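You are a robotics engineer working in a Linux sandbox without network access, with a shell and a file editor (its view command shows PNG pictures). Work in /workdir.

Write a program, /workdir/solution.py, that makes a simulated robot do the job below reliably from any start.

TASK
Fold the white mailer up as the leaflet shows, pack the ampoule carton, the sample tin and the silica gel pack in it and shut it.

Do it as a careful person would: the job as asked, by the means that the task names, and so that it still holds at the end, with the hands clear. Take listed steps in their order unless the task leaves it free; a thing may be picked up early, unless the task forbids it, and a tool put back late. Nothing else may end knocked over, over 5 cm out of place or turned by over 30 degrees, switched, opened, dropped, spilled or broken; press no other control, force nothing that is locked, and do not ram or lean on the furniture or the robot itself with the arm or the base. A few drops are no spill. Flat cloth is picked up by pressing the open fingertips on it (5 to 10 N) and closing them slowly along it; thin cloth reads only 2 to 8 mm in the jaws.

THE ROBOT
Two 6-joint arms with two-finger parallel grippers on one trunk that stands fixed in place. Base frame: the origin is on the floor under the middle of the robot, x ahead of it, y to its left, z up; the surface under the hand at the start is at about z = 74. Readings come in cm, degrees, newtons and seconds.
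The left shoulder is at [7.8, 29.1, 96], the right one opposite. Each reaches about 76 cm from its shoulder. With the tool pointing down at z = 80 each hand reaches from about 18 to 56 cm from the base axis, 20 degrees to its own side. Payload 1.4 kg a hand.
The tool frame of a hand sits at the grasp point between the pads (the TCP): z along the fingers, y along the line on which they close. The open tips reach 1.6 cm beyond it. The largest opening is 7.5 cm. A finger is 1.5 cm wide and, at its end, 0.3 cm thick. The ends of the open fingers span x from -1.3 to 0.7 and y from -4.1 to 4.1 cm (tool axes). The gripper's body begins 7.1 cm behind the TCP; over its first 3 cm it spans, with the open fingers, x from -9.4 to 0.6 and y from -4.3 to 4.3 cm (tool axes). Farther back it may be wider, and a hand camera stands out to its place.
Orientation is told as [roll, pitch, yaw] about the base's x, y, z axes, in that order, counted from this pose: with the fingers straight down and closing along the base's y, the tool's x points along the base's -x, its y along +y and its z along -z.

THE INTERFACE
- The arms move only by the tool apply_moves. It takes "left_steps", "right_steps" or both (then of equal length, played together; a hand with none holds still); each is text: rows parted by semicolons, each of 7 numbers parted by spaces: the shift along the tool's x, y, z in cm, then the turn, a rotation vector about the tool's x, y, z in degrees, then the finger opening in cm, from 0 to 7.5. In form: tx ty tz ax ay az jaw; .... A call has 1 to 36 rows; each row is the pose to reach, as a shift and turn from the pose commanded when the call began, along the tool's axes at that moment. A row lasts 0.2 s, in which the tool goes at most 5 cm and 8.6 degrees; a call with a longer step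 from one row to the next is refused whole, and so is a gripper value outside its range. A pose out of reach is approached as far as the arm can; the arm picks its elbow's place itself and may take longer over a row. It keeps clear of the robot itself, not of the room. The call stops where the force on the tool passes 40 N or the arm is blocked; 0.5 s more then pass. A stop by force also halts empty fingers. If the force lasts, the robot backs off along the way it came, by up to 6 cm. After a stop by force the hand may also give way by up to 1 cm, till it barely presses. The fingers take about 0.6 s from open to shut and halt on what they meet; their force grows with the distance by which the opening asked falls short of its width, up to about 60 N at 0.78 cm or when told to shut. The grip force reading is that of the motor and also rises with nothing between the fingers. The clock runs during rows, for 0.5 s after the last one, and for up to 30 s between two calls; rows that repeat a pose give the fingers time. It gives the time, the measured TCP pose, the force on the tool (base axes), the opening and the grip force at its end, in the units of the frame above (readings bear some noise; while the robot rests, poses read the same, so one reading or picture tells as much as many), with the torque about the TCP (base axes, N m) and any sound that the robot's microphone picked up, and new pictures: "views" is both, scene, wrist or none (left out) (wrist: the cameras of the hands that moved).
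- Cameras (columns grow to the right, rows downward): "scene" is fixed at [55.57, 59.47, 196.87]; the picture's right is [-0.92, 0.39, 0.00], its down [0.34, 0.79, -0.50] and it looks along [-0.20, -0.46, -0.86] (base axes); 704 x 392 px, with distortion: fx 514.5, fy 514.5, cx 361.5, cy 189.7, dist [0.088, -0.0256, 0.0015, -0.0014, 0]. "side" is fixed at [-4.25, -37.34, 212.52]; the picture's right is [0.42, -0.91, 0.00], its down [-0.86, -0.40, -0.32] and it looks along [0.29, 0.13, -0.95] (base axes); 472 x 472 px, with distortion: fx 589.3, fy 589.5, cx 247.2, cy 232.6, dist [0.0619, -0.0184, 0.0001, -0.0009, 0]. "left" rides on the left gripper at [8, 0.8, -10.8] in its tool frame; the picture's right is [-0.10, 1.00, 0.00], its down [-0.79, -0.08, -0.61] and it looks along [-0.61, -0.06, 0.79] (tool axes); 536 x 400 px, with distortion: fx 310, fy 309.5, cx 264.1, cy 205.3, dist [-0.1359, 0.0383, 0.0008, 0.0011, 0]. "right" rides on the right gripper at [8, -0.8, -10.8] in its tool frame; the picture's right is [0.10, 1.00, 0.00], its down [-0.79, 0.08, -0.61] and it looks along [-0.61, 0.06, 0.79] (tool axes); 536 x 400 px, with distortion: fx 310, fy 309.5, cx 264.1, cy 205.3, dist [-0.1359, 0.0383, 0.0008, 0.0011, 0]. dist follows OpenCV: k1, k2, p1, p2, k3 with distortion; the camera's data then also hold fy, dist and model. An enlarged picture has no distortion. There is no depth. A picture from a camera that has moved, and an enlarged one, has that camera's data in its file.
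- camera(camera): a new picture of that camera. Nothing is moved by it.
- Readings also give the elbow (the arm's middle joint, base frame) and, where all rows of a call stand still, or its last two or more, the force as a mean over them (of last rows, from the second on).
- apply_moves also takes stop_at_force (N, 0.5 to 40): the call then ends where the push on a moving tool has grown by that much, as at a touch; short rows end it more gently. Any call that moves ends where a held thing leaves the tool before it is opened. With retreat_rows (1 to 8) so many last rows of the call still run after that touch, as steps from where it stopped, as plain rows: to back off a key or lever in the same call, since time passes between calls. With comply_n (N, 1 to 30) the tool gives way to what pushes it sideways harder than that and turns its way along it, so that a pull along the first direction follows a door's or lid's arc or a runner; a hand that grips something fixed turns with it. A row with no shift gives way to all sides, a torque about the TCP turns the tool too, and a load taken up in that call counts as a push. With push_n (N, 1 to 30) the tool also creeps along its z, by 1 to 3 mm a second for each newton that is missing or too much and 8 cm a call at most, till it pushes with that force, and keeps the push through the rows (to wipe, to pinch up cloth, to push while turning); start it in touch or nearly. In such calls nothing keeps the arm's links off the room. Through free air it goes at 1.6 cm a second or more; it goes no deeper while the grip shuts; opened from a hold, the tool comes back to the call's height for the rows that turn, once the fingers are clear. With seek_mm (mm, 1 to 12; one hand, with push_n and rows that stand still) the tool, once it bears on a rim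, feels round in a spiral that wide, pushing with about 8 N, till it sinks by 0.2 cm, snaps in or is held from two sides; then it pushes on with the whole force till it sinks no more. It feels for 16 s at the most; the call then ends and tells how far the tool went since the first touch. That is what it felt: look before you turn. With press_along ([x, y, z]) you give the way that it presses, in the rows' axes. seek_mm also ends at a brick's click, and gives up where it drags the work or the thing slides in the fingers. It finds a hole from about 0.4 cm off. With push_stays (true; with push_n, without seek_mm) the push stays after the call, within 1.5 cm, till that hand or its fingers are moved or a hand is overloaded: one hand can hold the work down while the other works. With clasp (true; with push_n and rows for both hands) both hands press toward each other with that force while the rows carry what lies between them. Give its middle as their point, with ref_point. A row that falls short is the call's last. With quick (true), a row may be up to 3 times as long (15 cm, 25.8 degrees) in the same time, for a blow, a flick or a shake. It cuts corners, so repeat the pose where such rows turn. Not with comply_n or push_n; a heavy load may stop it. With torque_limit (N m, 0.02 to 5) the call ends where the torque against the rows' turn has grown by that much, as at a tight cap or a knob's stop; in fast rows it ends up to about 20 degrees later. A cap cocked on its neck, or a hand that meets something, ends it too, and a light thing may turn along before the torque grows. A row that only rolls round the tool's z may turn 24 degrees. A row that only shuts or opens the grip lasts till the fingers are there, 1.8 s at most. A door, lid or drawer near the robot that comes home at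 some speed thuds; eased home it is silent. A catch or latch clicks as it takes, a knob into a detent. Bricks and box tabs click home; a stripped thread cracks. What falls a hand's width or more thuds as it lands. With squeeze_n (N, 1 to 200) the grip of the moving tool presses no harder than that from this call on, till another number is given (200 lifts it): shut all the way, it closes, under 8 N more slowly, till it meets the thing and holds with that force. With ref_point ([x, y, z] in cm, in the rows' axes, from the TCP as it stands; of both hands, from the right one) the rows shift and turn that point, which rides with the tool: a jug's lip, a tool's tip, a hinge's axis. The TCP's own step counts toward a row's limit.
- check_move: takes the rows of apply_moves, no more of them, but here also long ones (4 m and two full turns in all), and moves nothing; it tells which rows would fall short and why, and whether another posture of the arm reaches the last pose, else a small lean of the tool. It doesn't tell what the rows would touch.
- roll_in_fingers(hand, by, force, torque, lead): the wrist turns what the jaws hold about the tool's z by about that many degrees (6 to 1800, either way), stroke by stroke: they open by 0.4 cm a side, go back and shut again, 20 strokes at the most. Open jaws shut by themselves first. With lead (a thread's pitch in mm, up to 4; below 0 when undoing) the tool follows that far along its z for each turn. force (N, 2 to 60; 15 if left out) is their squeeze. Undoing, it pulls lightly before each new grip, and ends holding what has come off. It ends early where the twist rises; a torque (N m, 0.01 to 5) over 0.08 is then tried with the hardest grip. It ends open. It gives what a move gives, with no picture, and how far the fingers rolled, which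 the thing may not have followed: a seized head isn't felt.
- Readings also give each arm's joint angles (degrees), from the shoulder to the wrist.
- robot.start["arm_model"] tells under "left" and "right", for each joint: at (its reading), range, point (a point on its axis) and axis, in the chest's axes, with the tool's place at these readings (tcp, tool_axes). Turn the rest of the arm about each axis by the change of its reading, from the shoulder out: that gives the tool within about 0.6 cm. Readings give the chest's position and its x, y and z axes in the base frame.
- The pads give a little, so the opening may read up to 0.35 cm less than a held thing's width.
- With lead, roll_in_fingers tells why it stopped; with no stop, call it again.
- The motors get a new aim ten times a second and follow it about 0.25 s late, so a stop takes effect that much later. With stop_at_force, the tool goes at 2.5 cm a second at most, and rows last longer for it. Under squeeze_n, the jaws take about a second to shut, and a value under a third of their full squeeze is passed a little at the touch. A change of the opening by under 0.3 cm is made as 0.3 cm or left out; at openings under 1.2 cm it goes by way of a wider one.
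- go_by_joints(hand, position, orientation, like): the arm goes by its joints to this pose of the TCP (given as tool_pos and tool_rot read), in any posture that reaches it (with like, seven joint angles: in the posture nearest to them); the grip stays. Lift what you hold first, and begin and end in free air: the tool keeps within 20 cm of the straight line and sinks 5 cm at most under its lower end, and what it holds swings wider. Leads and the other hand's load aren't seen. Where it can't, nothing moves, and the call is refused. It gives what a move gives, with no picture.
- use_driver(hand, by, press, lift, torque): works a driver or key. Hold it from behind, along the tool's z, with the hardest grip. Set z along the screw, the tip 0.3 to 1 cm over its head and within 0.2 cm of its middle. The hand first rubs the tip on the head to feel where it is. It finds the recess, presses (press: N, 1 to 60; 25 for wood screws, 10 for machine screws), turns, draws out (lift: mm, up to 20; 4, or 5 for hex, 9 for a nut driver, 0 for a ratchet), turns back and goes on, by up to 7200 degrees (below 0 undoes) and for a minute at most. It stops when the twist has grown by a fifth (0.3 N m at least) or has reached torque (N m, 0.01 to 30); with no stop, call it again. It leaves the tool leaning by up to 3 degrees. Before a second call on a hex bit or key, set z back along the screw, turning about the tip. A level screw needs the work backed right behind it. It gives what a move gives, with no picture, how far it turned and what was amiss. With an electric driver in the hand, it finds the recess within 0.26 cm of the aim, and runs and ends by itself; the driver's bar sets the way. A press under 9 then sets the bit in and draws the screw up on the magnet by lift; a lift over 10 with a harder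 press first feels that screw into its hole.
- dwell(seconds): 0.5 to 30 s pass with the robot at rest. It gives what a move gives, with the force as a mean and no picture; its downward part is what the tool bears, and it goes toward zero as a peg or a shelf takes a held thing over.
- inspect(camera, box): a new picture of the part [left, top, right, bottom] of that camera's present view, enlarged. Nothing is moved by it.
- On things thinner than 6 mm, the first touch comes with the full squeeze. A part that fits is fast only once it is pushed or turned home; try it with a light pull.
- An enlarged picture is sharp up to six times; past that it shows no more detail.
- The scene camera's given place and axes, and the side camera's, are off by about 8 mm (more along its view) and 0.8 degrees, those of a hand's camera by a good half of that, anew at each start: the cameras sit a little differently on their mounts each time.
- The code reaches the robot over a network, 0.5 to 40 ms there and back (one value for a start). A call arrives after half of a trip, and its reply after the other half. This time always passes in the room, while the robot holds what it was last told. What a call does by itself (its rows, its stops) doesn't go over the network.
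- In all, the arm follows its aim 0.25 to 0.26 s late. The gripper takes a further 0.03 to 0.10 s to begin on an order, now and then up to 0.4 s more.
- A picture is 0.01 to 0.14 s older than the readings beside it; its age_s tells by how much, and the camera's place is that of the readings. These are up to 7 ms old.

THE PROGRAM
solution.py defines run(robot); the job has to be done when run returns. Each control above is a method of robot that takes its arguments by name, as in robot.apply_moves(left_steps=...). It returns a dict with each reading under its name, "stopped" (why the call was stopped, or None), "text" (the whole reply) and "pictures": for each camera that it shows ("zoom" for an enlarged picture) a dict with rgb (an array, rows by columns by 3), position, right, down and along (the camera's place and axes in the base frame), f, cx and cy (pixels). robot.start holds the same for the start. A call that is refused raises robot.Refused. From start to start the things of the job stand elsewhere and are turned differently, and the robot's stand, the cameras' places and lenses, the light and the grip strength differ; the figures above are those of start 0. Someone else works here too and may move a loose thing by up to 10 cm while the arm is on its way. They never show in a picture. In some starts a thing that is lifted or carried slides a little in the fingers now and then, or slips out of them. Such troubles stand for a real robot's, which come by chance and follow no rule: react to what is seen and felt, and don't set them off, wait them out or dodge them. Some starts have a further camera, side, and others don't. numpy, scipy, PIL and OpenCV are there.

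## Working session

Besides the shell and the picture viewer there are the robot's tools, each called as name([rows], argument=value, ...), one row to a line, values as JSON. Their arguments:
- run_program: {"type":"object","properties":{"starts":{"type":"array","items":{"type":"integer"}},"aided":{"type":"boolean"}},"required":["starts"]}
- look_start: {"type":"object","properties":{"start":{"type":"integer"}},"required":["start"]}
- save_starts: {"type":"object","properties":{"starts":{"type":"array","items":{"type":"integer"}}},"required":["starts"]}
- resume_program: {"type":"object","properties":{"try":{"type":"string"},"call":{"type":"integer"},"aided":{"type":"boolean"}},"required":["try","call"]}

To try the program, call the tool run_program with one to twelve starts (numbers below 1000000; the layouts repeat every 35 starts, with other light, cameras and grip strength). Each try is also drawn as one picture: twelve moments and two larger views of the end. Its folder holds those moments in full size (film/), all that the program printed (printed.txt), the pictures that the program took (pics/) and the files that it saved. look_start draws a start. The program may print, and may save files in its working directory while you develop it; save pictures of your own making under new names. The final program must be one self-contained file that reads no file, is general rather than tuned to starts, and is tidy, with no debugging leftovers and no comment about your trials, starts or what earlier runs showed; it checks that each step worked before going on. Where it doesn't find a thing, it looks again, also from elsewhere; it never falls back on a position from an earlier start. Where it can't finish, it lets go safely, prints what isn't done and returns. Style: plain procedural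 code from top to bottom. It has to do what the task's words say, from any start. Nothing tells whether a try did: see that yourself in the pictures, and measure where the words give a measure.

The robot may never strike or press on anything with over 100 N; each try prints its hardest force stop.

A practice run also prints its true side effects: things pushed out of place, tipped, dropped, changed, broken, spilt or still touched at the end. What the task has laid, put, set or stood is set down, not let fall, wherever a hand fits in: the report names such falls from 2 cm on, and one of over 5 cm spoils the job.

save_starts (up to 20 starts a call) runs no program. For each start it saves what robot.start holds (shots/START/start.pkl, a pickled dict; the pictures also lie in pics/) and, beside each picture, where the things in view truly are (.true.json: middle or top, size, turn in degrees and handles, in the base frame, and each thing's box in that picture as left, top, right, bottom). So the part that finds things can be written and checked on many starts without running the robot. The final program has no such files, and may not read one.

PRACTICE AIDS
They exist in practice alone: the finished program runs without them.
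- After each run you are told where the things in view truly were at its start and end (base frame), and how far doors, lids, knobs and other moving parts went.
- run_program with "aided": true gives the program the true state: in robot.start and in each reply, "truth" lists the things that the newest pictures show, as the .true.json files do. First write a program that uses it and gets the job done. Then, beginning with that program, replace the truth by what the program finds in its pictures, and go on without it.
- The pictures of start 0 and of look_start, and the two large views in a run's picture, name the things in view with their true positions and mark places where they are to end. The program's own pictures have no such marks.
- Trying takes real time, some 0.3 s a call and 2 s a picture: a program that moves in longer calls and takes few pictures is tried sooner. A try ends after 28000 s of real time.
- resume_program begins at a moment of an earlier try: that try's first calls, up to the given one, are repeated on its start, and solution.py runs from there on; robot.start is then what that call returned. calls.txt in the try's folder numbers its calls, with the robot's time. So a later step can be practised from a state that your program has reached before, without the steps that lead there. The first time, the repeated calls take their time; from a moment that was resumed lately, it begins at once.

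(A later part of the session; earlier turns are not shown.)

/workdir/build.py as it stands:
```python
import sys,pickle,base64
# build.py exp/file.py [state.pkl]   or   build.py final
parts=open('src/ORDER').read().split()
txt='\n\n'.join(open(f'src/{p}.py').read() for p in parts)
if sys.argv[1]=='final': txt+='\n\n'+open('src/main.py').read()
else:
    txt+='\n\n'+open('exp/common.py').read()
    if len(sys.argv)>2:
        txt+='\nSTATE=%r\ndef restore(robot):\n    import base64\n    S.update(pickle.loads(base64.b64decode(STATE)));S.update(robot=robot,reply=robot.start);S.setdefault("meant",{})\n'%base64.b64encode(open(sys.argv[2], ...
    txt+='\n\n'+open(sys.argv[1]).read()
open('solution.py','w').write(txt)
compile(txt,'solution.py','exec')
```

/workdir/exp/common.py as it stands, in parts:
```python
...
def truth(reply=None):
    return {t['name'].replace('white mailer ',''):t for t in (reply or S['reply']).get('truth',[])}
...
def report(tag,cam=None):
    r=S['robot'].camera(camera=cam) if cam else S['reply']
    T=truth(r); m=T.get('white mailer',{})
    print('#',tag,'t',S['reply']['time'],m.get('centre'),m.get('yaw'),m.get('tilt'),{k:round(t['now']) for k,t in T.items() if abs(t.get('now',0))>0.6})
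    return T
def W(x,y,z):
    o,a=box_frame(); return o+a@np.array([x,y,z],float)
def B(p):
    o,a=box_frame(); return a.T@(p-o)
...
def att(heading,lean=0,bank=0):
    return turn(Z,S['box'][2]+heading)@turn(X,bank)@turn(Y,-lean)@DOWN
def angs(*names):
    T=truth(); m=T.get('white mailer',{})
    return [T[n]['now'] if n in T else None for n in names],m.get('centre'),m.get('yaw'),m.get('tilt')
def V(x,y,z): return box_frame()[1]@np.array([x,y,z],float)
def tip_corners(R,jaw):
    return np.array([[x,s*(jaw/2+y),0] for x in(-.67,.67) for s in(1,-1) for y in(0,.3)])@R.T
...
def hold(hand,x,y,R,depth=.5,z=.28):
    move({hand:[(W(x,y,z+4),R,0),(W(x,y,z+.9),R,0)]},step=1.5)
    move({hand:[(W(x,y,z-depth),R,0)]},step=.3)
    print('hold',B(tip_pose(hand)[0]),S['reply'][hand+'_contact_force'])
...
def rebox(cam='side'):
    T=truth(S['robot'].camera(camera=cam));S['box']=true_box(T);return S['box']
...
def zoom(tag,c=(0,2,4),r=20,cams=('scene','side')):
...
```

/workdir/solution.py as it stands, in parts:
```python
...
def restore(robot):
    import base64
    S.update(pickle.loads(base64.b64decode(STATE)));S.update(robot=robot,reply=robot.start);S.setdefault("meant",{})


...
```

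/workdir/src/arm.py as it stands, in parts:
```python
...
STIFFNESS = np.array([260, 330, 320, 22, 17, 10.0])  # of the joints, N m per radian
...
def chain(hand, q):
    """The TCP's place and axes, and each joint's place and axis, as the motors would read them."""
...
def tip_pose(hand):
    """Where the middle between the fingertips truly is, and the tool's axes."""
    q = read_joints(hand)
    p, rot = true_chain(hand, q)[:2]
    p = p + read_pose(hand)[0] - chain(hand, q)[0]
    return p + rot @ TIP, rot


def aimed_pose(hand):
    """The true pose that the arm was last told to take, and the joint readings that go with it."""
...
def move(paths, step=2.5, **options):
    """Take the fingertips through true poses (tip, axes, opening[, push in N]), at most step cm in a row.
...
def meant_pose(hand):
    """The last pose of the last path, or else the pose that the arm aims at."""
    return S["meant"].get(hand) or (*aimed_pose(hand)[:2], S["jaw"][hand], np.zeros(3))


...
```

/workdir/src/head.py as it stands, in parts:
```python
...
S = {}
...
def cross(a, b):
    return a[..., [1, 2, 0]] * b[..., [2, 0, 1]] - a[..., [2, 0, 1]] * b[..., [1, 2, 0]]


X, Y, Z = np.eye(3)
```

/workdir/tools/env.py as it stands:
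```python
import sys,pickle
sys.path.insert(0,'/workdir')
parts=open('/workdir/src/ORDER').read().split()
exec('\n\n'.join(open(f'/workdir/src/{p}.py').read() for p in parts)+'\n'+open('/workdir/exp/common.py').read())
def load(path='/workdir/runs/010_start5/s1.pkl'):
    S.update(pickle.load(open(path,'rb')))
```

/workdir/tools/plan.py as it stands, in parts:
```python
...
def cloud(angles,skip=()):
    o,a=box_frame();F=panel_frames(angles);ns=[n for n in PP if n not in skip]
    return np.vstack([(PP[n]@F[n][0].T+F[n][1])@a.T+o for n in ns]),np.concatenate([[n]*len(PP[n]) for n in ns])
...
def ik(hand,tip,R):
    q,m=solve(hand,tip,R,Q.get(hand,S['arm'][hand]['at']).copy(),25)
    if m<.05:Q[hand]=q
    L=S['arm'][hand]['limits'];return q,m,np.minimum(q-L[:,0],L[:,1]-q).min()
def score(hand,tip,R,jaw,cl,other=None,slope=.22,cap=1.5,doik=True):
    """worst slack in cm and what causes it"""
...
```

resume_program(try="runs/024_start5", call=56, aided=true)

```text
start 5: the program ran to its end; ended at 96 s after 19 calls; force stops 0; side effects: sp box is still touched; picture: runs/026_start5/film.png
truly, at the start (base frame, cm): white mailer middle [35.9, -1.4, 74.1], turned -77.0 degrees; ampoule carton middle [27.2, 26.9, 74.8], turned 8.0 degrees; white mailer inside top [36.3, -1.3, 74.3], turned -77.0 degrees; sample tin middle [35.2, 38.1, 74.8], turned -43.0 degrees; silica gel pack middle [27.6, -31.3, 74.8], turned 17.0 degrees; white mailer left inner wall middle [31.5, 17.9, 74.1], turned to 0.0 degrees (shut 90.0, open 0.0); white mailer left wall top middle [32.3, 14.4, 74.1], turned to 0.0 degrees (shut 90.0, open 0.0); white mailer front wall middle [27.0, -3.4, 74.1], turned to 0.0 degrees (shut 90.0, open 0.0); white mailer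 left back ear middle [42.1, 12.0, 74.1], turned to 0.0 degrees (shut 90.0, open 0.0); white mailer right front ear middle [29.7, -14.7, 74.1], turned to -0.0 degrees (shut 90.0, open 0.0); white mailer left outer wall middle [33.1, 10.9, 74.1], turned to -0.0 degrees (shut 90.0, open 0.0); white mailer left front ear middle [24.5, 8.0, 74.1], turned to -0.0 degrees (shut 90.0, open 0.0); white mailer right outer wall middle [38.7, -13.6, 74.1], turned to -0.0 degrees (shut 90.0, open 0.0); white mailer left lid wing middle [51.3, 13.0, 74.1], turned to 0.0 degrees (shut 90.0, open 0.0); white mailer right wall top middle [39.5, -17.1, 74.1], turned to 0.0 degrees (shut 90.0, open 0.0); white mailer back wall middle [44.8, 0.7, 74.1], turned to -0.0 degrees (shut 90.0, open 0.0)
truly, at the end (base frame, cm): white mailer middle [38.6, -0.2, 74.1], turned -86.0 degrees; ampoule carton middle [27.2, 26.9, 74.8], turned 8.0 degrees; white mailer inside top [39.0, -0.2, 74.3], turned -86.0 degrees; sample tin middle [35.2, 38.1, 74.8], turned -43.0 degrees; silica gel pack middle [27.6, -31.3, 74.8], turned 17.0 degrees; white mailer right front ear middle [30.3, -12.4, 74.2], turned to 0.0 degrees (shut 90.0, open 0.0); white mailer left outer wall middle [37.8, 12.4, 74.2], turned to 0.0 degrees (shut 90.0, open 0.0); white mailer back wall middle [47.8, 0.4, 74.1], turned to 0.0 degrees (shut 90.0, open 0.0); white mailer front wall middle [29.5, -0.8, 74.2], turned to 0.0 degrees (shut 90.0, open 0.0); white mailer left back ear middle [46.9, 12.0, 74.2], turned to 0.0 degrees (shut 90.0, open 0.0); white mailer left wall top middle [37.6, 15.9, 74.2], turned to 0.1 degrees (shut 90.0, open 0.0); white mailer left front ear middle [28.9, 10.8, 74.2], turned to 0.0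 degrees (shut 90.0, open 0.0); white mailer right outer wall middle [39.4, -12.8, 74.2], turned to 0.1 degrees (shut 90.0, open 0.0); white mailer right wall top middle [39.6, -16.4, 74.2], turned to 0.0 degrees (shut 90.0, open 0.0); white mailer left inner wall middle [37.4, 19.5, 74.2], turned to -0.0 degrees (shut 90.0, open 0.0); white mailer right inner wall middle [39.9, -19.9, 74.2], turned to 0.0 degrees (shut 90.0, open 0.0)
truly, parts that move: white mailer left inner wall turns from 90 (shut) to 0 (open) degrees: 0 at the start, 0 to 0 on the way, -0 at the end; white mailer left wall top turns from 90 (shut) to 0 (open) degrees: 0 at the start, 0 to 0.1 on the way, 0.1 at the end; white mailer front wall turns from 90 (shut) to 0 (open) degrees: 0 at the start, 0 to 0 on the way, 0 at the end; white mailer left back ear turns from 90 (shut) to 0 (open) degrees: 0 at the start, 0 to 0 on the way, 0 at the end; white mailer right front ear turns from 90 (shut) to 0 (open) degrees: -0 at the start, -0 to -0 on the way, 0 at the end; white mailer left outer wall turns from 90 (shut) to 0 (open) degrees: -0 at the start, -0 to -0 on the way, 0 at the end; white mailer left front ear turns from 90 (shut) to 0 (open) degrees: -0 at the start, -0 to -0 on the way, 0 at the end; white mailer right outer wall turns from 90 (shut) to 0 (open) degrees: -0 at the start, -0 to 0.1 on the way, 0.1 at the end
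hold [-2.71  1.97  0.38] [-3.6, 5.6, 16.3]
[ 38.6   -0.2  -86.28]
!! None ['right hand out of reach, approached as far as the arm can: row 6 (row 6: the arm would meet the other arm; short by 0.6 cm and 3.0 degrees)']
!! None ['right hand out of reach, approached as far as the arm can: row 2 (row 2: the arm would meet the other arm; short by 0.4 cm and 1.0 degrees)']
z0 4.62 [-0.3, -1.7, -0.8]
!! None ['right hand out of reach, approached as far as the arm can: row 1 (row 1: the arm would meet the other arm; short by 0.3 cm and 2.0 degrees)']
# at edge t 90.4 [38.6, -0.2, 74.1] -86.0 0 {}
   0 -0.61 0.00 [-0.7, -0.7, -0.1]
!! None ['right hand out of reach, approached as far as the arm can: row 1 (row 1: the arm would meet the other arm; short by 0.6 cm and 2.0 degrees)']
   4 -0.61 0.00 [-0.8, 0.0, -0.8] ([0.0], [38.6, -0.2, 74.1], -86.0, 0)
!! None ['right hand out of reach, approached as far as the arm can: row 1 (row 1: the arm would meet the other arm; short by 0.6 cm and 2.0 degrees)']
   8 -0.61 0.00 [0.1, -1.0, 0.3] ([0.0], [38.6, -0.2, 74.1], -86.0, 0)
!! None ['right hand out of reach, approached as far as the arm can: row 1 (row 1: the arm would meet the other arm; short by 0.5 cm and 1.0 degrees)']
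   12 -0.60 0.01 [-1.2, -1.3, -1.0] ([0.0], [38.6, -0.2, 74.1], -86.0, 0)
!! None ['right hand out of reach, approached as far as the arm can: row 1 (row 1: the arm would meet the other arm; short by 0.6 cm and 1.0 degrees)']
   20 -0.60 0.01 [0.0, -0.2, 0.2] ([0.0], [38.6, -0.2, 74.1], -86.0, 0)
!! None ['right hand out of reach, approached as far as the arm can: row 1 (row 1: the arm would meet the other arm; short by 0.6 cm and 1.0 degrees)']
   30 -0.60 0.01 [-0.9, -0.4, 0.7] ([0.0], [38.6, -0.2, 74.1], -86.0, 0)
!! None ['right hand out of reach, approached as far as the arm can: row 1 (row 1: the arm would meet the other arm; short by 0.6 cm and 1.0 degrees)']
   45 -0.60 0.01 [-0.9, -1.4, 0.0] ([0.0], [38.6, -0.2, 74.1], -86.0, 0)
!! None ['right hand out of reach, approached as far as the arm can: row 1 (row 1: the arm would meet the other arm; short by 0.6 cm and 1.0 degrees)']
   60 -0.60 0.01 [-0.3, -0.8, -0.4] ([0.0], [38.6, -0.2, 74.1], -86.0, 0)
```

```bash
cd /workdir; cat >> tools/plan.py <<'E'
def jam(hand,p,R,n):
    q,m,mg=ik(hand,p,R);pts,ax=chain(hand,q)[2:];J=cross(ax,(p-pts)/100).T;C=J@np.diag(1/STIFFNESS)@J.T*100;K=np.linalg.inv(C)
    return 'Kzx/Kxx %.2f  Kxx %.1f  Czx/Cxx %.2f Cxx %.2f ik %.1f %.0f'%(-Z@K@n/(n@K@n),n@K@n,Z@C@n/(n@C@n),n@C@n,m,mg)
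def wrist(p,R): return p+R@[-4.8,0,-17]
E
python3 - <<'E'
exec(open('/workdir/tools/plan.py').read())
for a,jaw in (((180,-10,-5),7.5),((180,0,-5),7.5),((180,10,-5),7.5),((180,-10,-12),3),((180,0,-12),3),((180,-10,-5),3),((180,20,-12),3),((180,40,-12),3),((150,0,-12),3)):
    R=att(*a);p=W(6,-12.4+jaw/2,0);print(a,jaw,jam('right',p,R,V(0,1,0)),B(wrist(p,R)))
for a in ((10,35,0),(0,45,0),(-30,45,0),(-60,45,0),(0,20,-40),(0,40,-30),(20,40,-40)):
    for t in((-3,4),(3,4)):
        R=att(*a);p=W(*t,0.3);print(a,t,ik('left',p,R)[1:],B(wrist(p,R)),score('left',p,R,0,cloud({})))
E
```

```text
(180, -10, -5) 7.5 Kzx/Kxx 0.73  Kxx 4.1  Czx/Cxx 0.12 Cxx 0.29 ik 0.0 48 [ -1.68 -10.04  15.85]
(180, 0, -5) 7.5 Kzx/Kxx 0.99  Kxx 4.1  Czx/Cxx 0.15 Cxx 0.30 ik 0.0 60 [  1.2  -10.13  16.94]
(180, 10, -5) 7.5 Kzx/Kxx 1.31  Kxx 4.2  Czx/Cxx 0.19 Cxx 0.32 ik 0.0 53 [  4.22 -10.18  17.51]
(180, -10, -12) 3 Kzx/Kxx 1.00  Kxx 5.3  Czx/Cxx 0.21 Cxx 0.26 ik 0.0 55 [ -1.68 -14.21  15.56]
(180, 0, -12) 3 Kzx/Kxx 1.30  Kxx 5.8  Czx/Cxx 0.25 Cxx 0.27 ik 0.0 55 [  1.2  -14.43  16.63]
(180, -10, -5) 3 Kzx/Kxx 0.73  Kxx 4.2  Czx/Cxx 0.11 Cxx 0.28 ik 0.0 49 [ -1.68 -12.29  15.85]
(180, 20, -12) 3 Kzx/Kxx 2.01  Kxx 7.8  Czx/Cxx 0.32 Cxx 0.30 ik 0.0 35 [  7.3  -14.56  17.23]
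(180, 40, -12) 3 Kzx/Kxx 2.45  Kxx 9.4  Czx/Cxx 0.33 Cxx 0.33 ik 0.0 21 [ 13.25 -14.25  15.76]
(150, 0, -12) 3 Kzx/Kxx 0.85  Kxx 4.2  Czx/Cxx 0.13 Cxx 0.28 ik 0.0 58 [  0.08 -11.56  16.63]
(10, 35, 0) (-3, 4) (np.float64(0.0005445727775893346), np.float64(61.79693143829588)) [-8.73  2.99 16.98] (np.float64(0.5039318015538052), 'cam:inner L')
(10, 35, 0) (3, 4) (np.float64(0.008227423511867664), np.float64(64.7371504085322)) [-2.73  2.99 16.98] (np.float64(0.5128012614348423), 'cam:wall L')
(0, 45, 0) (-3, 4) (np.float64(0.0006472264464694666), np.float64(48.16026756558664)) [-11.63   4.    15.71] (np.float64(-1.4554063710499578), 'cam:inner L')
(0, 45, 0) (3, 4) (np.float64(0.00798395977857135), np.float64(51.28597553695776)) [-5.63  4.   15.71] (np.float64(-1.4554063710499578), 'cam:back ear L')
(-30, 45, 0) (-3, 4) (np.float64(0.0008346170829494685), np.float64(19.552225115961917)) [-10.47   8.31  15.71] (np.float64(-1.1434314575050735), 'table')
(-30, 45, 0) (3, 4) (np.float64(0.0002122287385306501), np.float64(28.77497519209642)) [-4.47  8.31 15.71] (np.float64(-1.4519593445973138), 'cam:wing L')
(-60, 45, 0) (-3, 4) (np.float64(8.75498985659957), np.float64(1.0)) [-7.31 11.47 15.71] (np.float64(-27.76496956979871), 'ik')
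(-60, 45, 0) (3, 4) (np.float64(3.6678780628085854), np.float64(1.0)) [-1.31 11.47 15.71] (np.float64(-12.503634188425757), 'ik')
(0, 20, -40) (-3, 4) (np.float64(6.2950491871155645), np.float64(1.0)) [-4.3  15.32 13.79] (np.float64(-20.38514756134669), 'ik')
(0, 20, -40) (3, 4) (np.float64(5.735778021332991), np.float64(1.0)) [ 1.7  15.32 13.79] (np.float64(-18.707334063998974), 'ik')
(0, 40, -30) (-3, 4) (np.float64(0.0005035716912209172), np.float64(25.36706214218018)) [-10.25  12.05  14.25] (np.float64(-1.2706129747999313), 'table')
(0, 40, -30) (3, 4) (np.float64(0.000964961964169527), np.float64(26.471245847651836)) [-4.25 12.05 14.25] (np.float64(-1.3759565546728174), 'cam:back ear L')
(20, 40, -40) (-3, 4) (np.float64(0.0021757030682360854), np.float64(33.91901765421575)) [-13.35  11.25  12.64] (np.float64(-1.783791118230809), 'table')
(20, 40, -40) (3, 4) (np.float64(0.00018259178206190586), np.float64(34.760191175220164)) [-7.35 11.25 12.64] (np.float64(-1.783791118230809), 'table')
```

```bash
cd /workdir; cat >> exp/common.py <<'E'
def edge_lift3(hand,e,n,r,R,jaw=3,over=2.5,gap=.5,slope=.08,names=(),stepv=.6,steps=(6,12,20,30,45)):
    C=tip_corners(R,jaw);low=C[C[:,2]<C[:,2].min()+.3];off=-Z*C[:,2].min()-n*(low@n).max()
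    p=W(*e,0)+off
    move({hand:[(p-gap*n+4*Z,R,jaw),(p-gap*n+.8*Z,R,jaw)]})
    d=tip_pose(hand)[0]-(p-gap*n+.8*Z);print('hover err',n@d,d[2]);c=-n*(n@d)
    move({hand:[(p+c-gap*n-.2*Z,R,jaw)]},step=.3)
    d=tip_pose(hand)[0]-p;z0=d[2];print('down %.2f %.2f'%(n@d,z0),S['reply'][hand+'_contact_force']);p=p+z0*Z
    move({hand:[(p+c-gap*n-.08*Z,R,jaw),(p+over*n+(slope*(over+gap)-.08)*Z,R,jaw)]},step=.4);report('at edge','side')
    def at(a):
        a=np.radians(a);return (p+(r*(1-np.cos(a))+over*np.cos(a))*n+(r*np.sin(a)+slope*(over+gap)*np.cos(a))*Z,R,jaw)
    d=tip_pose(hand)[0]-p
    print('   0','%.2f %.2f'%(n@d,d[2]),S['reply'][hand+'_contact_force'])
    a0=0
    for a1 in steps:
        move({hand:[at(a) for a in np.linspace(a0,a1,3)[1:]]},step=stepv);a0=a1
        d=tip_pose(hand)[0]-p
        print('  ',a1,'%.2f %.2f'%(n@d,d[2]),S['reply'][hand+'_contact_force'],angs(*names))
    return p
E
cat > exp/f1.py <<'E'
def run(robot):
    restore(robot)
    move({'right':[(W(14,-10,8),att(135,0,0),5)]})
    hold('left',-2,4,att(0,35,-22))
    print(rebox())
    N=('front wall',)
    edge_lift3('right',(6,-12.42),V(0,1,0),6.5,att(175,-3,-8),jaw=5,names=N,steps=(4,8,12,20,30,45,60))
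    zoom('a')
E
python3 build.py exp/f1.py runs/024_start5/s1.pkl
```

```text
(no output)
```

resume_program(try="runs/024_start5", call=56, aided=true)

```text
start 5: the program ran to its end; ended at 101 s after 19 calls; force stops 0; side effects: sp box is still touched; picture: runs/027_start5/film.png
truly, at the start (base frame, cm): white mailer middle [35.9, -1.4, 74.1], turned -77.0 degrees; ampoule carton middle [27.2, 26.9, 74.8], turned 8.0 degrees; white mailer inside top [36.3, -1.3, 74.3], turned -77.0 degrees; sample tin middle [35.2, 38.1, 74.8], turned -43.0 degrees; silica gel pack middle [27.6, -31.3, 74.8], turned 17.0 degrees; white mailer left inner wall middle [31.5, 17.9, 74.1], turned to 0.0 degrees (shut 90.0, open 0.0); white mailer left wall top middle [32.3, 14.4, 74.1], turned to 0.0 degrees (shut 90.0, open 0.0); white mailer front wall middle [27.0, -3.4, 74.1], turned to 0.0 degrees (shut 90.0, open 0.0); white mailer left back ear middle [42.1, 12.0, 74.1], turned to 0.0 degrees (shut 90.0, open 0.0); white mailer right front ear middle [29.7, -14.7, 74.1], turned to -0.0 degrees (shut 90.0, open 0.0); white mailer left outer wall middle [33.1, 10.9, 74.1], turned to -0.0 degrees (shut 90.0, open 0.0); white mailer left front ear middle [24.5, 8.0, 74.1], turned to -0.0 degrees (shut 90.0, open 0.0); white mailer right outer wall middle [38.7, -13.6, 74.1], turned to -0.0 degrees (shut 90.0, open 0.0); white mailer left lid wing middle [51.3, 13.0, 74.1], turned to 0.0 degrees (shut 90.0, open 0.0); white mailer right wall top middle [39.5, -17.1, 74.1], turned to 0.0 degrees (shut 90.0, open 0.0); white mailer back wall middle [44.8, 0.7, 74.1], turned to -0.0 degrees (shut 90.0, open 0.0)
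truly, at the end (base frame, cm): white mailer middle [38.9, -0.3, 74.1], turned -84.0 degrees; ampoule carton middle [27.2, 26.9, 74.8], turned 8.0 degrees; white mailer inside top [39.3, -0.3, 74.3], turned -84.0 degrees; sample tin middle [35.2, 38.1, 74.8], turned -43.0 degrees; silica gel pack middle [27.6, -31.3, 74.8], turned 17.0 degrees; white mailer back wall middle [48.0, 0.7, 74.1], turned to 0.0 degrees (shut 90.0, open 0.0); white mailer front wall middle [29.8, -1.3, 74.2], turned to 1.0 degrees (shut 90.0, open 0.0); white mailer left back ear middle [46.6, 12.2, 74.2], turned to 0.0 degrees (shut 90.0, open 0.0); white mailer left outer wall middle [37.5, 12.2, 74.1], turned to 0.0 degrees (shut 90.0, open 0.0); white mailer right front ear middle [31.1, -12.8, 74.2], turned to 0.0 degrees (shut 90.0, open 0.0); white mailer right outer wall middle [40.2, -12.8, 74.2], turned to 0.0 degrees (shut 90.0, open 0.0); white mailer left wall top middle [37.1, 15.8, 74.2], turned to 0.1 degrees (shut 90.0, open 0.0); white mailer lid middle [56.9, 1.6, 74.2], turned to -0.0 degrees (shut 90.0, open 0.0); white mailer left front ear middle [28.7, 10.3, 74.2], turned to 0.0 degrees (shut 90.0, open 0.0); white mailer right wall top middle [40.6, -16.4, 74.2], turned to 0.0 degrees (shut 90.0, open 0.0); white mailer left lid wing middle [55.8, 12.2, 74.2], turned to 0.0 degrees (shut 90.0, open 0.0)
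truly, parts that move: white mailer left inner wall turns from 90 (shut) to 0 (open) degrees: 0 at the start, 0 to 0 on the way, -0 at the end; white mailer left wall top turns from 90 (shut) to 0 (open) degrees: 0 at the start, 0 to 0.1 on the way, 0.1 at the end; white mailer front wall turns from 90 (shut) to 0 (open) degrees: 0 at the start, 0 to 2.8 on the way, 1 at the end; white mailer left back ear turns from 90 (shut) to 0 (open) degrees: 0 at the start, 0 to 0 on the way, 0 at the end; white mailer right front ear turns from 90 (shut) to 0 (open) degrees: -0 at the start, -0 to -0 on the way, 0 at the end; white mailer left outer wall turns from 90 (shut) to 0 (open) degrees: -0 at the start, -0 to -0 on the way, 0 at the end; white mailer left front ear turns from 90 (shut) to 0 (open) degrees: -0 at the start, -0 to -0 on the way, 0 at the end; white mailer right outer wall turns from 90 (shut) to 0 (open) degrees: -0 at the start, -0 to -0 on the way, 0 at the end
hold [-1.94  3.82  0.54] [-1.6, 3.1, 10.2]
[ 38.5    0.   -86.55]
hover err -0.05361922982129352 0.0504448897766423
down -0.50 -0.12 [-0.5, -1.6, 4.6]
# at edge t 93.1 [38.8, -0.3, 74.1] -84.0 0 {}
   0 1.07 0.06 [-3.8, -3.4, -0.5]
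   4 1.17 0.37 [-2.7, -1.3, -3.1] ([2.8], [38.9, -0.3, 74.1], -84.0, 0)
   8 2.14 0.92 [0.1, 0.8, 0.3] ([1.0], [38.9, -0.3, 74.1], -84.0, 0)
   12 2.46 1.38 [0.6, 0.5, -0.7] ([1.0], [38.9, -0.3, 74.1], -84.0, 0)
   20 2.58 2.23 [-0.1, 0.6, -0.8] ([1.0], [38.9, -0.3, 74.1], -84.0, 0)
   30 2.89 3.22 [0.7, 1.5, -1.2] ([1.0], [38.9, -0.3, 74.1], -84.0, 0)
   45 3.51 4.52 [-0.4, -0.1, -1.9] ([1.0], [38.9, -0.3, 74.1], -84.0, 0)
   60 4.33 5.63 [-1.0, -0.6, 0.0] ([1.0], [38.9, -0.3, 74.1], -84.0, 0)
```

```bash
cd /workdir; cat >> exp/common.py <<'E'
def hold2(hand,x,y,R,N=25,z=.28,jaw=0):
    p=W(x,y,z)-Z*tip_corners(R,jaw)[:,2].min()
    move({hand:[(p+4*Z,R,jaw),(p+.7*Z,R,jaw)]},step=1.5)
    move({hand:[(p-.1*Z,R,jaw)]},step=.3);b=B(tip_pose(hand)[0]);f=S['reply'][hand+'_contact_force']
    move({hand:[(p,R,jaw,-N*Z)]},step=.3)
    print('hold',b,f,B(tip_pose(hand)[0]),S['reply'][hand+'_contact_force'],'aim',B(aimed_pose(hand)[0]))
E
cat > exp/f1.py <<'E'
def run(robot):
    restore(robot)
    move({'right':[(W(14,-10,8),att(135,0,0),5)]})
    hold2('left',-2,4,att(0,35,-22))
    print(rebox())
    N=('front wall',)
    edge_lift3('right',(5,-12.42),V(0,1,0),6.5,att(175,-3,-8),jaw=5,names=N,steps=(4,8,12,20,30,45,60))
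    zoom('a')
E
python3 build.py exp/f1.py runs/024_start5/s1.pkl
```

```text
(no output)
```

resume_program(try="runs/024_start5", call=56, aided=true)

```text
start 5: the program ran to its end; ended at 102 s after 20 calls; force stops 0; side effects: sp box is still touched; picture: runs/028_start5/film.png
truly, at the start (base frame, cm): white mailer middle [35.9, -1.4, 74.1], turned -77.0 degrees; ampoule carton middle [27.2, 26.9, 74.8], turned 8.0 degrees; white mailer inside top [36.3, -1.3, 74.3], turned -77.0 degrees; sample tin middle [35.2, 38.1, 74.8], turned -43.0 degrees; silica gel pack middle [27.6, -31.3, 74.8], turned 17.0 degrees; white mailer left inner wall middle [31.5, 17.9, 74.1], turned to 0.0 degrees (shut 90.0, open 0.0); white mailer left wall top middle [32.3, 14.4, 74.1], turned to 0.0 degrees (shut 90.0, open 0.0); white mailer front wall middle [27.0, -3.4, 74.1], turned to 0.0 degrees (shut 90.0, open 0.0); white mailer left back ear middle [42.1, 12.0, 74.1], turned to 0.0 degrees (shut 90.0, open 0.0); white mailer right front ear middle [29.7, -14.7, 74.1], turned to -0.0 degrees (shut 90.0, open 0.0); white mailer left outer wall middle [33.1, 10.9, 74.1], turned to -0.0 degrees (shut 90.0, open 0.0); white mailer left front ear middle [24.5, 8.0, 74.1], turned to -0.0 degrees (shut 90.0, open 0.0); white mailer right outer wall middle [38.7, -13.6, 74.1], turned to -0.0 degrees (shut 90.0, open 0.0); white mailer left lid wing middle [51.3, 13.0, 74.1], turned to 0.0 degrees (shut 90.0, open 0.0); white mailer right wall top middle [39.5, -17.1, 74.1], turned to 0.0 degrees (shut 90.0, open 0.0); white mailer back wall middle [44.8, 0.7, 74.1], turned to -0.0 degrees (shut 90.0, open 0.0)
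truly, at the end (base frame, cm): white mailer middle [38.5, 0.0, 74.1], turned -86.0 degrees; ampoule carton middle [27.2, 26.9, 74.8], turned 8.0 degrees; white mailer inside top [38.9, 0.0, 74.3], turned -86.0 degrees; sample tin middle [35.2, 38.1, 74.8], turned -43.0 degrees; silica gel pack middle [27.6, -31.3, 74.8], turned 17.0 degrees; white mailer back wall middle [47.7, 0.6, 74.1], turned to 0.0 degrees (shut 90.0, open 0.0); white mailer front wall middle [29.5, -0.7, 74.2], turned to 1.0 degrees (shut 90.0, open 0.0); white mailer left back ear middle [46.7, 12.2, 74.2], turned to 0.0 degrees (shut 90.0, open 0.0); white mailer left outer wall middle [37.6, 12.5, 74.1], turned to 0.0 degrees (shut 90.0, open 0.0); white mailer right front ear middle [30.4, -12.3, 74.2], turned to 0.0 degrees (shut 90.0, open 0.0); white mailer right outer wall middle [39.5, -12.6, 74.2], turned to 0.2 degrees (shut 90.0, open 0.0); white mailer left wall top middle [37.4, 16.1, 74.2], turned to 0.1 degrees (shut 90.0, open 0.0); white mailer lid middle [56.6, 1.3, 74.2], turned to -0.0 degrees (shut 90.0, open 0.0); white mailer left front ear middle [28.7, 10.9, 74.2], turned to 0.0 degrees (shut 90.0, open 0.0); white mailer right wall top middle [39.7, -16.2, 74.2], turned to 0.0 degrees (shut 90.0, open 0.0); white mailer left lid wing middle [55.9, 11.9, 74.2], turned to 0.0 degrees (shut 90.0, open 0.0)
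truly, parts that move: white mailer left inner wall turns from 90 (shut) to 0 (open) degrees: 0 at the start, 0 to 0 on the way, -0 at the end; white mailer left wall top turns from 90 (shut) to 0 (open) degrees: 0 at the start, 0 to 0.1 on the way, 0.1 at the end; white mailer front wall turns from 90 (shut) to 0 (open) degrees: 0 at the start, 0 to 1.1 on the way, 1 at the end; white mailer left back ear turns from 90 (shut) to 0 (open) degrees: 0 at the start, 0 to 0 on the way, 0 at the end; white mailer right front ear turns from 90 (shut) to 0 (open) degrees: -0 at the start, -0 to -0 on the way, 0 at the end; white mailer left outer wall turns from 90 (shut) to 0 (open) degrees: -0 at the start, -0 to -0 on the way, 0 at the end; white mailer left front ear turns from 90 (shut) to 0 (open) degrees: -0 at the start, -0 to -0 on the way, 0 at the end; white mailer right outer wall turns from 90 (shut) to 0 (open) degrees: -0 at the start, -0 to 0.2 on the way, 0.2 at the end
hold [-2.01  3.94  0.86] [0.0, -0.1, 0.8] [-2.31  3.86  0.22] [0.4, -0.4, 21.2] aim [-4.58  4.32 -2.09]
[ 38.5    0.   -86.55]
hover err -0.026029080265759237 0.06252742580458914
down -0.57 -0.05 [-0.6, 0.7, 1.2]
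# at edge t 94.2 [38.5, 0.0, 74.1] -86.0 0 {'front wall': 1}
   0 0.76 0.03 [-5.9, -1.6, -0.5]
   4 2.00 0.51 [0.9, 1.7, -0.5] ([1.0], [38.5, 0.0, 74.1], -86.0, 0)
   8 2.39 1.01 [0.2, 1.4, -0.6] ([1.0], [38.5, 0.0, 74.1], -86.0, 0)
   12 2.35 1.38 [-0.8, 0.4, -2.2] ([1.0], [38.5, 0.0, 74.1], -86.0, 0)
   20 2.56 2.21 [0.3, 0.4, -1.0] ([1.0], [38.5, 0.0, 74.1], -86.0, 0)
   30 2.83 3.14 [0.5, -0.2, -0.5] ([1.0], [38.5, 0.0, 74.1], -86.0, 0)
   45 3.41 4.58 [-0.3, 0.3, -1.0] ([1.0], [38.5, 0.0, 74.1], -86.0, 0)
   60 4.33 5.62 [0.5, 1.1, -1.2] ([1.0], [38.5, 0.0, 74.1], -86.0, 0)
```

```bash
cd /workdir; cat > exp/f1.py <<'E'
def run(robot):
    restore(robot)
    move({'right':[(W(14,-10,8),att(135,0,0),5)]})
    hold2('left',-2,4,att(0,35,-22))
    print(rebox())
    N=('front wall',)
    for a,jaw,over,slope in (((175,-3,-12),3,2.5,0),((175,-3,-20),3,2.5,0),((175,-3,-8),5,2.5,-.03)):
        edge_lift3('right',(5,-12.42),V(0,1,0),6.5,att(*a),jaw=jaw,names=N,steps=(2,4,6,8,12,20),over=over,slope=slope,gap=.35)
        p,R,j,_=meant_pose('right');move({'right':[(p+V(0,-3,1),R,j)]})
E
python3 build.py exp/f1.py runs/024_start5/s1.pkl
```

```text
(no output)
```

resume_program(try="runs/024_start5", call=56, aided=true)

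```text
start 5: the program ran to its end; ended at 124 s after 38 calls; force stops 0; side effects: sp box is still touched; picture: runs/029_start5/film.png
truly, at the start (base frame, cm): white mailer middle [35.9, -1.4, 74.1], turned -77.0 degrees; ampoule carton middle [27.2, 26.9, 74.8], turned 8.0 degrees; white mailer inside top [36.3, -1.3, 74.3], turned -77.0 degrees; sample tin middle [35.2, 38.1, 74.8], turned -43.0 degrees; silica gel pack middle [27.6, -31.3, 74.8], turned 17.0 degrees; white mailer left inner wall middle [31.5, 17.9, 74.1], turned to 0.0 degrees (shut 90.0, open 0.0); white mailer left wall top middle [32.3, 14.4, 74.1], turned to 0.0 degrees (shut 90.0, open 0.0); white mailer front wall middle [27.0, -3.4, 74.1], turned to 0.0 degrees (shut 90.0, open 0.0); white mailer left back ear middle [42.1, 12.0, 74.1], turned to 0.0 degrees (shut 90.0, open 0.0); white mailer right front ear middle [29.7, -14.7, 74.1], turned to -0.0 degrees (shut 90.0, open 0.0); white mailer left outer wall middle [33.1, 10.9, 74.1], turned to -0.0 degrees (shut 90.0, open 0.0); white mailer left front ear middle [24.5, 8.0, 74.1], turned to -0.0 degrees (shut 90.0, open 0.0); white mailer right outer wall middle [38.7, -13.6, 74.1], turned to -0.0 degrees (shut 90.0, open 0.0); white mailer left lid wing middle [51.3, 13.0, 74.1], turned to 0.0 degrees (shut 90.0, open 0.0); white mailer right wall top middle [39.5, -17.1, 74.1], turned to 0.0 degrees (shut 90.0, open 0.0); white mailer back wall middle [44.8, 0.7, 74.1], turned to -0.0 degrees (shut 90.0, open 0.0)
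truly, at the end (base frame, cm): white mailer middle [38.6, -0.1, 74.1], turned -85.0 degrees; ampoule carton middle [27.2, 26.9, 74.8], turned 8.0 degrees; white mailer inside top [39.0, 0.0, 74.3], turned -85.0 degrees; sample tin middle [35.2, 38.1, 74.8], turned -43.0 degrees; silica gel pack middle [27.6, -31.3, 74.8], turned 17.0 degrees; white mailer front wall middle [29.5, -0.8, 74.2], turned to -0.0 degrees (shut 90.0, open 0.0); white mailer back wall middle [47.8, 0.7, 74.1], turned to 0.0 degrees (shut 90.0, open 0.0); white mailer right front ear middle [30.6, -12.4, 74.2], turned to 0.0 degrees (shut 90.0, open 0.0); white mailer left back ear middle [46.7, 12.2, 74.2], turned to 0.0 degrees (shut 90.0, open 0.0); white mailer left outer wall middle [37.6, 12.5, 74.2], turned to 0.0 degrees (shut 90.0, open 0.0); white mailer left wall top middle [37.3, 16.1, 74.2], turned to 0.1 degrees (shut 90.0, open 0.0); white mailer right outer wall middle [39.6, -12.6, 74.2], turned to 0.1 degrees (shut 90.0, open 0.0); white mailer lid middle [56.7, 1.4, 74.2], turned to -0.0 degrees (shut 90.0, open 0.0); white mailer left front ear middle [28.7, 10.8, 74.2], turned to 0.0 degrees (shut 90.0, open 0.0); white mailer left lid wing middle [55.9, 12.0, 74.2], turned to 0.0 degrees (shut 90.0, open 0.0); white mailer right back ear middle [48.5, -10.9, 74.2], turned to 0.0 degrees (shut 90.0, open 0.0)
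truly, parts that move: white mailer left inner wall turns from 90 (shut) to 0 (open) degrees: 0 at the start, 0 to 0 on the way, -0 at the end; white mailer left wall top turns from 90 (shut) to 0 (open) degrees: 0 at the start, 0 to 0.1 on the way, 0.1 at the end; white mailer front wall turns from 90 (shut) to 0 (open) degrees: 0 at the start, 0 to 8.5 on the way, -0 at the end; white mailer left back ear turns from 90 (shut) to 0 (open) degrees: 0 at the start, 0 to 0 on the way, 0 at the end; white mailer right front ear turns from 90 (shut) to 0 (open) degrees: -0 at the start, -0 to -0 on the way, 0 at the end; white mailer left outer wall turns from 90 (shut) to 0 (open) degrees: -0 at the start, -0 to -0 on the way, 0 at the end; white mailer left front ear turns from 90 (shut) to 0 (open) degrees: -0 at the start, -0 to -0 on the way, 0 at the end; white mailer right outer wall turns from 90 (shut) to 0 (open) degrees: -0 at the start, -0 to 0.1 on the way, 0.1 at the end
hold [-2.08  3.96  0.75] [-0.9, -0.4, 0.8] [-2.32  3.87  0.22] [1.9, -1.2, 20.8] aim [-4.58  4.32 -2.09]
[ 38.5    0.   -86.55]
hover err -0.19181037852895133 0.17275347442446787
down -0.37 -0.08 [-0.8, 0.7, 4.0]
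# at edge t 94.0 [38.5, 0.0, 74.1] -86.0 0 {}
   0 0.62 -0.15 [-7.2, 0.5, 5.5]
   2 0.66 -0.10 [-6.0, 1.9, 3.1] ([-0.0], [38.5, 0.0, 74.1], -86.0, 0)
   4 0.69 -0.05 [-5.8, 1.5, -1.0] ([0.0], [38.5, 0.0, 74.1], -86.0, 0)
   6 0.71 0.27 [-3.8, 2.3, -2.5] ([2.7], [38.5, 0.0, 74.1], -86.0, 0)
   8 0.77 0.43 [-4.7, 1.6, -1.9] ([4.2], [38.5, 0.0, 74.1], -86.0, 0)
   12 1.83 1.04 [-0.5, 0.3, -2.1] ([0.3], [38.5, -0.1, 74.1], -86.0, 0)
   20 2.49 2.04 [-0.2, 0.2, -1.4] ([0.3], [38.5, -0.1, 74.1], -86.0, 0)
hover err 0.03422254028194871 0.05422504731535582
down -0.41 -0.05 [-0.3, -0.5, 5.5]
# at edge t 105.8 [38.5, -0.1, 74.1] -86.0 0 {}
   0 0.03 -0.23 [-11.5, 2.0, 16.7]
   2 0.75 -0.12 [-5.3, 0.8, 3.5] ([-0.0], [38.6, -0.1, 74.1], -86.0, 0)
   4 0.80 -0.10 [-6.3, 0.3, 1.0] ([-0.0], [38.6, -0.1, 74.1], -86.0, 0)
   6 0.79 0.06 [-5.6, 1.0, -0.8] ([1.0], [38.6, -0.1, 74.1], -86.0, 0)
   8 0.82 0.28 [-5.3, 0.2, -1.4] ([2.6], [38.6, -0.1, 74.1], -86.0, 0)
   12 0.83 0.57 [-4.1, -0.6, -2.4] ([5.2], [38.6, -0.1, 74.1], -86.0, 0)
   20 2.39 1.93 [-0.4, 0.5, -1.5] ([0.4], [38.6, -0.1, 74.1], -86.0, 0)
hover err 0.05597218296637329 0.18576931071928016
down -0.38 -0.07 [-0.2, -1.6, 2.6]
# at edge t 117.5 [38.6, -0.1, 74.1] -86.0 0 {}
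   0 0.77 -0.17 [-7.0, -1.1, 2.4]
   2 0.80 -0.13 [-4.6, 0.9, -0.9] ([0.2], [38.6, -0.1, 74.1], -86.0, 0)
   4 0.81 -0.05 [-3.1, 1.4, -1.5] ([0.9], [38.6, -0.1, 74.1], -86.0, 0)
   6 0.83 0.24 [-4.0, 1.0, -2.2] ([3.1], [38.6, -0.1, 74.1], -86.0, 0)
   8 0.86 0.44 [-5.7, 1.3, -2.5] ([5.2], [38.6, -0.1, 74.1], -85.0, 0)
   12 0.90 0.84 [-5.5, 0.6, -2.7] ([8.5], [38.6, -0.1, 74.1], -85.0, 0)
   20 2.34 1.96 [1.0, -0.1, -1.2] ([-0.0], [38.6, -0.1, 74.1], -85.0, 0)
```

```bash
cd /workdir; cat > exp/f1.py <<'E'
def run(robot):
    restore(robot)
    move({'right':[(W(14,-10,8),att(135,0,0),5)]})
    hold2('left',-1,4,att(0,35,-22),N=30)
    print(rebox())
    N=('front wall',)
    for a,jaw,over,slope in (((175,-3,-8),5,5,0.02),):
        edge_lift3('right',(4,-12.42),V(0,1,0),6.5,att(*a),jaw=jaw,names=N,steps=(2,4,6,8,12,16,20,30,45,60),over=over,slope=slope,gap=.35)
        p,R,j,_=meant_pose('right');move({'right':[(p+V(0,-3,1),R,j)]})
E
python3 build.py exp/f1.py runs/024_start5/s1.pkl
```

```text
(no output)
```

resume_program(try="runs/024_start5", call=56, aided=true)

```text
start 5: the program ran to its end; ended at 108 s after 20 calls; force stops 1, the hardest at 40 N; side effects: sp box is still touched; picture: runs/030_start5/film.png
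truly, at the start (base frame, cm): white mailer middle [35.9, -1.4, 74.1], turned -77.0 degrees; ampoule carton middle [27.2, 26.9, 74.8], turned 8.0 degrees; white mailer inside top [36.3, -1.3, 74.3], turned -77.0 degrees; sample tin middle [35.2, 38.1, 74.8], turned -43.0 degrees; silica gel pack middle [27.6, -31.3, 74.8], turned 17.0 degrees; white mailer left inner wall middle [31.5, 17.9, 74.1], turned to 0.0 degrees (shut 90.0, open 0.0); white mailer left wall top middle [32.3, 14.4, 74.1], turned to 0.0 degrees (shut 90.0, open 0.0); white mailer front wall middle [27.0, -3.4, 74.1], turned to 0.0 degrees (shut 90.0, open 0.0); white mailer left back ear middle [42.1, 12.0, 74.1], turned to 0.0 degrees (shut 90.0, open 0.0); white mailer right front ear middle [29.7, -14.7, 74.1], turned to -0.0 degrees (shut 90.0, open 0.0); white mailer left outer wall middle [33.1, 10.9, 74.1], turned to -0.0 degrees (shut 90.0, open 0.0); white mailer left front ear middle [24.5, 8.0, 74.1], turned to -0.0 degrees (shut 90.0, open 0.0); white mailer right outer wall middle [38.7, -13.6, 74.1], turned to -0.0 degrees (shut 90.0, open 0.0); white mailer left lid wing middle [51.3, 13.0, 74.1], turned to 0.0 degrees (shut 90.0, open 0.0); white mailer right wall top middle [39.5, -17.1, 74.1], turned to 0.0 degrees (shut 90.0, open 0.0); white mailer back wall middle [44.8, 0.7, 74.1], turned to -0.0 degrees (shut 90.0, open 0.0)
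truly, at the end (base frame, cm): white mailer middle [38.8, -0.2, 74.1], turned -84.0 degrees; ampoule carton middle [27.2, 26.9, 74.8], turned 8.0 degrees; white mailer inside top [39.2, -0.2, 74.3], turned -84.0 degrees; sample tin middle [35.2, 38.1, 74.8], turned -43.0 degrees; silica gel pack middle [27.6, -31.3, 74.8], turned 17.0 degrees; white mailer back wall middle [47.9, 0.6, 74.2], turned to 0.1 degrees (shut 90.0, open 0.0); white mailer front wall middle [29.7, -1.1, 74.1], turned to -0.0 degrees (shut 90.0, open 0.0); white mailer left back ear middle [46.6, 12.2, 74.2], turned to 0.0 degrees (shut 90.0, open 0.0); white mailer left outer wall middle [37.5, 12.3, 74.2], turned to 0.3 degrees (shut 90.0, open 0.0); white mailer right front ear middle [30.9, -12.7, 74.2], turned to 0.0 degrees (shut 90.0, open 0.0); white mailer left wall top middle [37.2, 15.9, 74.2], turned to 0.0 degrees (shut 90.0, open 0.0); white mailer lid middle [56.8, 1.5, 74.2], turned to -0.1 degrees (shut 90.0, open 0.0); white mailer right outer wall middle [40.0, -12.8, 74.2], turned to 0.1 degrees (shut 90.0, open 0.0); white mailer left front ear middle [28.7, 10.4, 74.2], turned to 0.0 degrees (shut 90.0, open 0.0); white mailer right back ear middle [48.9, -10.9, 74.2], turned to 0.3 degrees (shut 90.0, open 0.0); white mailer left lid wing middle [55.9, 12.1, 74.2], turned to 0.1 degrees (shut 90.0, open 0.0)
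truly, parts that move: white mailer left inner wall turns from 90 (shut) to 0 (open) degrees: 0 at the start, 0 to 0 on the way, -0 at the end; white mailer left wall top turns from 90 (shut) to 0 (open) degrees: 0 at the start, 0 to 0.1 on the way, 0 at the end; white mailer front wall turns from 90 (shut) to 0 (open) degrees: 0 at the start, 0 to 0 on the way, -0 at the end; white mailer left back ear turns from 90 (shut) to 0 (open) degrees: 0 at the start, 0 to 0 on the way, 0 at the end; white mailer right front ear turns from 90 (shut) to 0 (open) degrees: -0 at the start, -0 to -0 on the way, 0 at the end; white mailer left outer wall turns from 90 (shut) to 0 (open) degrees: -0 at the start, -0 to 0.3 on the way, 0.3 at the end; white mailer left front ear turns from 90 (shut) to 0 (open) degrees: -0 at the start, -0 to -0 on the way, 0 at the end; white mailer right outer wall turns from 90 (shut) to 0 (open) degrees: -0 at the start, -0 to 0.1 on the way, 0.1 at the end
hold [-1.03  4.01  0.76] [-0.1, 1.1, 0.8] [-1.42  3.75  0.01] [3.0, -1.3, 26.2] aim [-4.17  4.35 -2.67]
[ 38.5    0.   -86.55]
hover err -0.06545928515228412 0.12746621956166848
down -0.43 -0.08 [0.4, -0.3, 3.0]
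!! stopped in row 15 (left hand): the force on the tool passed its limit at 40 N (the readings are from after the stop); the commanded pose is now the measured one []
# at edge t 95.6 [38.8, -0.2, 74.1] -84.0 0 {}
   0 0.65 0.01 [1.5, 0.9, -0.6]
   2 5.28 0.39 [0.2, 2.3, 2.4] ([-0.0], [38.8, -0.2, 74.1], -84.0, 0)
   4 5.29 0.47 [0.7, 1.1, -0.9] ([-0.0], [38.8, -0.2, 74.1], -84.0, 0)
   6 5.32 0.56 [-0.3, 0.0, -0.8] ([-0.0], [38.8, -0.2, 74.1], -84.0, 0)
   8 5.35 0.82 [-0.1, 0.4, -0.7] ([-0.0], [38.8, -0.2, 74.1], -84.0, 0)
   12 5.34 1.27 [-0.4, 0.1, -1.8] ([-0.0], [38.8, -0.2, 74.1], -84.0, 0)
   16 5.34 1.70 [0.0, 0.8, -0.5] ([-0.0], [38.8, -0.2, 74.1], -84.0, 0)
   20 5.44 2.15 [0.3, 0.2, -1.0] ([-0.0], [38.8, -0.2, 74.1], -84.0, 0)
   30 5.49 3.14 [0.4, -0.4, -0.2] ([-0.0], [38.8, -0.2, 74.1], -84.0, 0)
   45 5.62 4.54 [-0.2, -0.2, -0.2] ([-0.0], [38.8, -0.2, 74.1], -84.0, 0)
   60 5.85 5.53 [-0.3, 0.4, -1.8] ([-0.0], [38.8, -0.2, 74.1], -84.0, 0)
```

```bash
cd /workdir; cat >> exp/common.py <<'E'
def edge_lift4(hand,e,n,r,R,jaw=3,over=2.5,gap=.4,slope=0,names=(),angles=(4,8,14,22,32,45),pause=0):
    C=tip_corners(R,jaw);low=C[C[:,2]<C[:,2].min()+.3];off=-Z*C[:,2].min()-n*(low@n).max()
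    p=W(*e,0)+off
    move({hand:[(p-gap*n+3*Z,R,jaw),(p-gap*n+.8*Z,R,jaw)]})
    move({hand:[(p-gap*n-.25*Z,R,jaw)]},step=.3)
    d=tip_pose(hand)[0]-p;z0=d[2];f=S['reply'][hand+'_contact_force'];p=p+z0*Z
    def at(a):
        a=np.radians(a);return (p+(r*(1-np.cos(a))+over*np.cos(a))*n+(r*np.sin(a)+slope*(over+gap)*np.cos(a))*Z,R,jaw)
    push=[(p+(-gap+t*(over+gap))*n+(slope*t*(over+gap)-.08)*Z,R,jaw) for t in np.linspace(0,1,7)]
    move({hand:push+[push[-1]]*pause+[at(a) for a in angles]},step=4)
    r=S['robot'].camera(camera='side');T=truth(r)
    print('lift down %.2f %.2f'%(n@d,z0),f,'end',S['reply'][hand+'_contact_force'],[T.get(k,{}).get('now') for k in names],T['white mailer']['centre'],T['white mailer']['yaw'])
    return [T.get(k,{}).get('now') for k in names]
E
cat > exp/f1.py <<'E'
def run(robot):
    restore(robot)
    move({'right':[(W(14,-10,8),att(135,0,0),5)]})
    hold2('left',-1,4,att(0,35,-22),N=22)
    N=('front wall',)
    for a,jaw,over,angles in (((175,-3,-8),5,2.5,(8,22,40)),((175,-3,-8),5,2.5,(4,8,14,22,32,45)),((175,-3,-3),7,3.2,(4,8,14,22,32,45)),((175,-3,-8),5,3.2,(8,22,40))):
        rebox()
        g=edge_lift4('right',(4,-12.42),V(0,1,0),6.5,att(*a),jaw=jaw,names=N,angles=angles,over=over,gap=.35)
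        if g[0]>15:break
        p,R,j,_=meant_pose('right');move({'right':[(p+V(0,-3,1),R,j)]})
E
python3 build.py exp/f1.py runs/024_start5/s1.pkl
```

```text
(no output)
```

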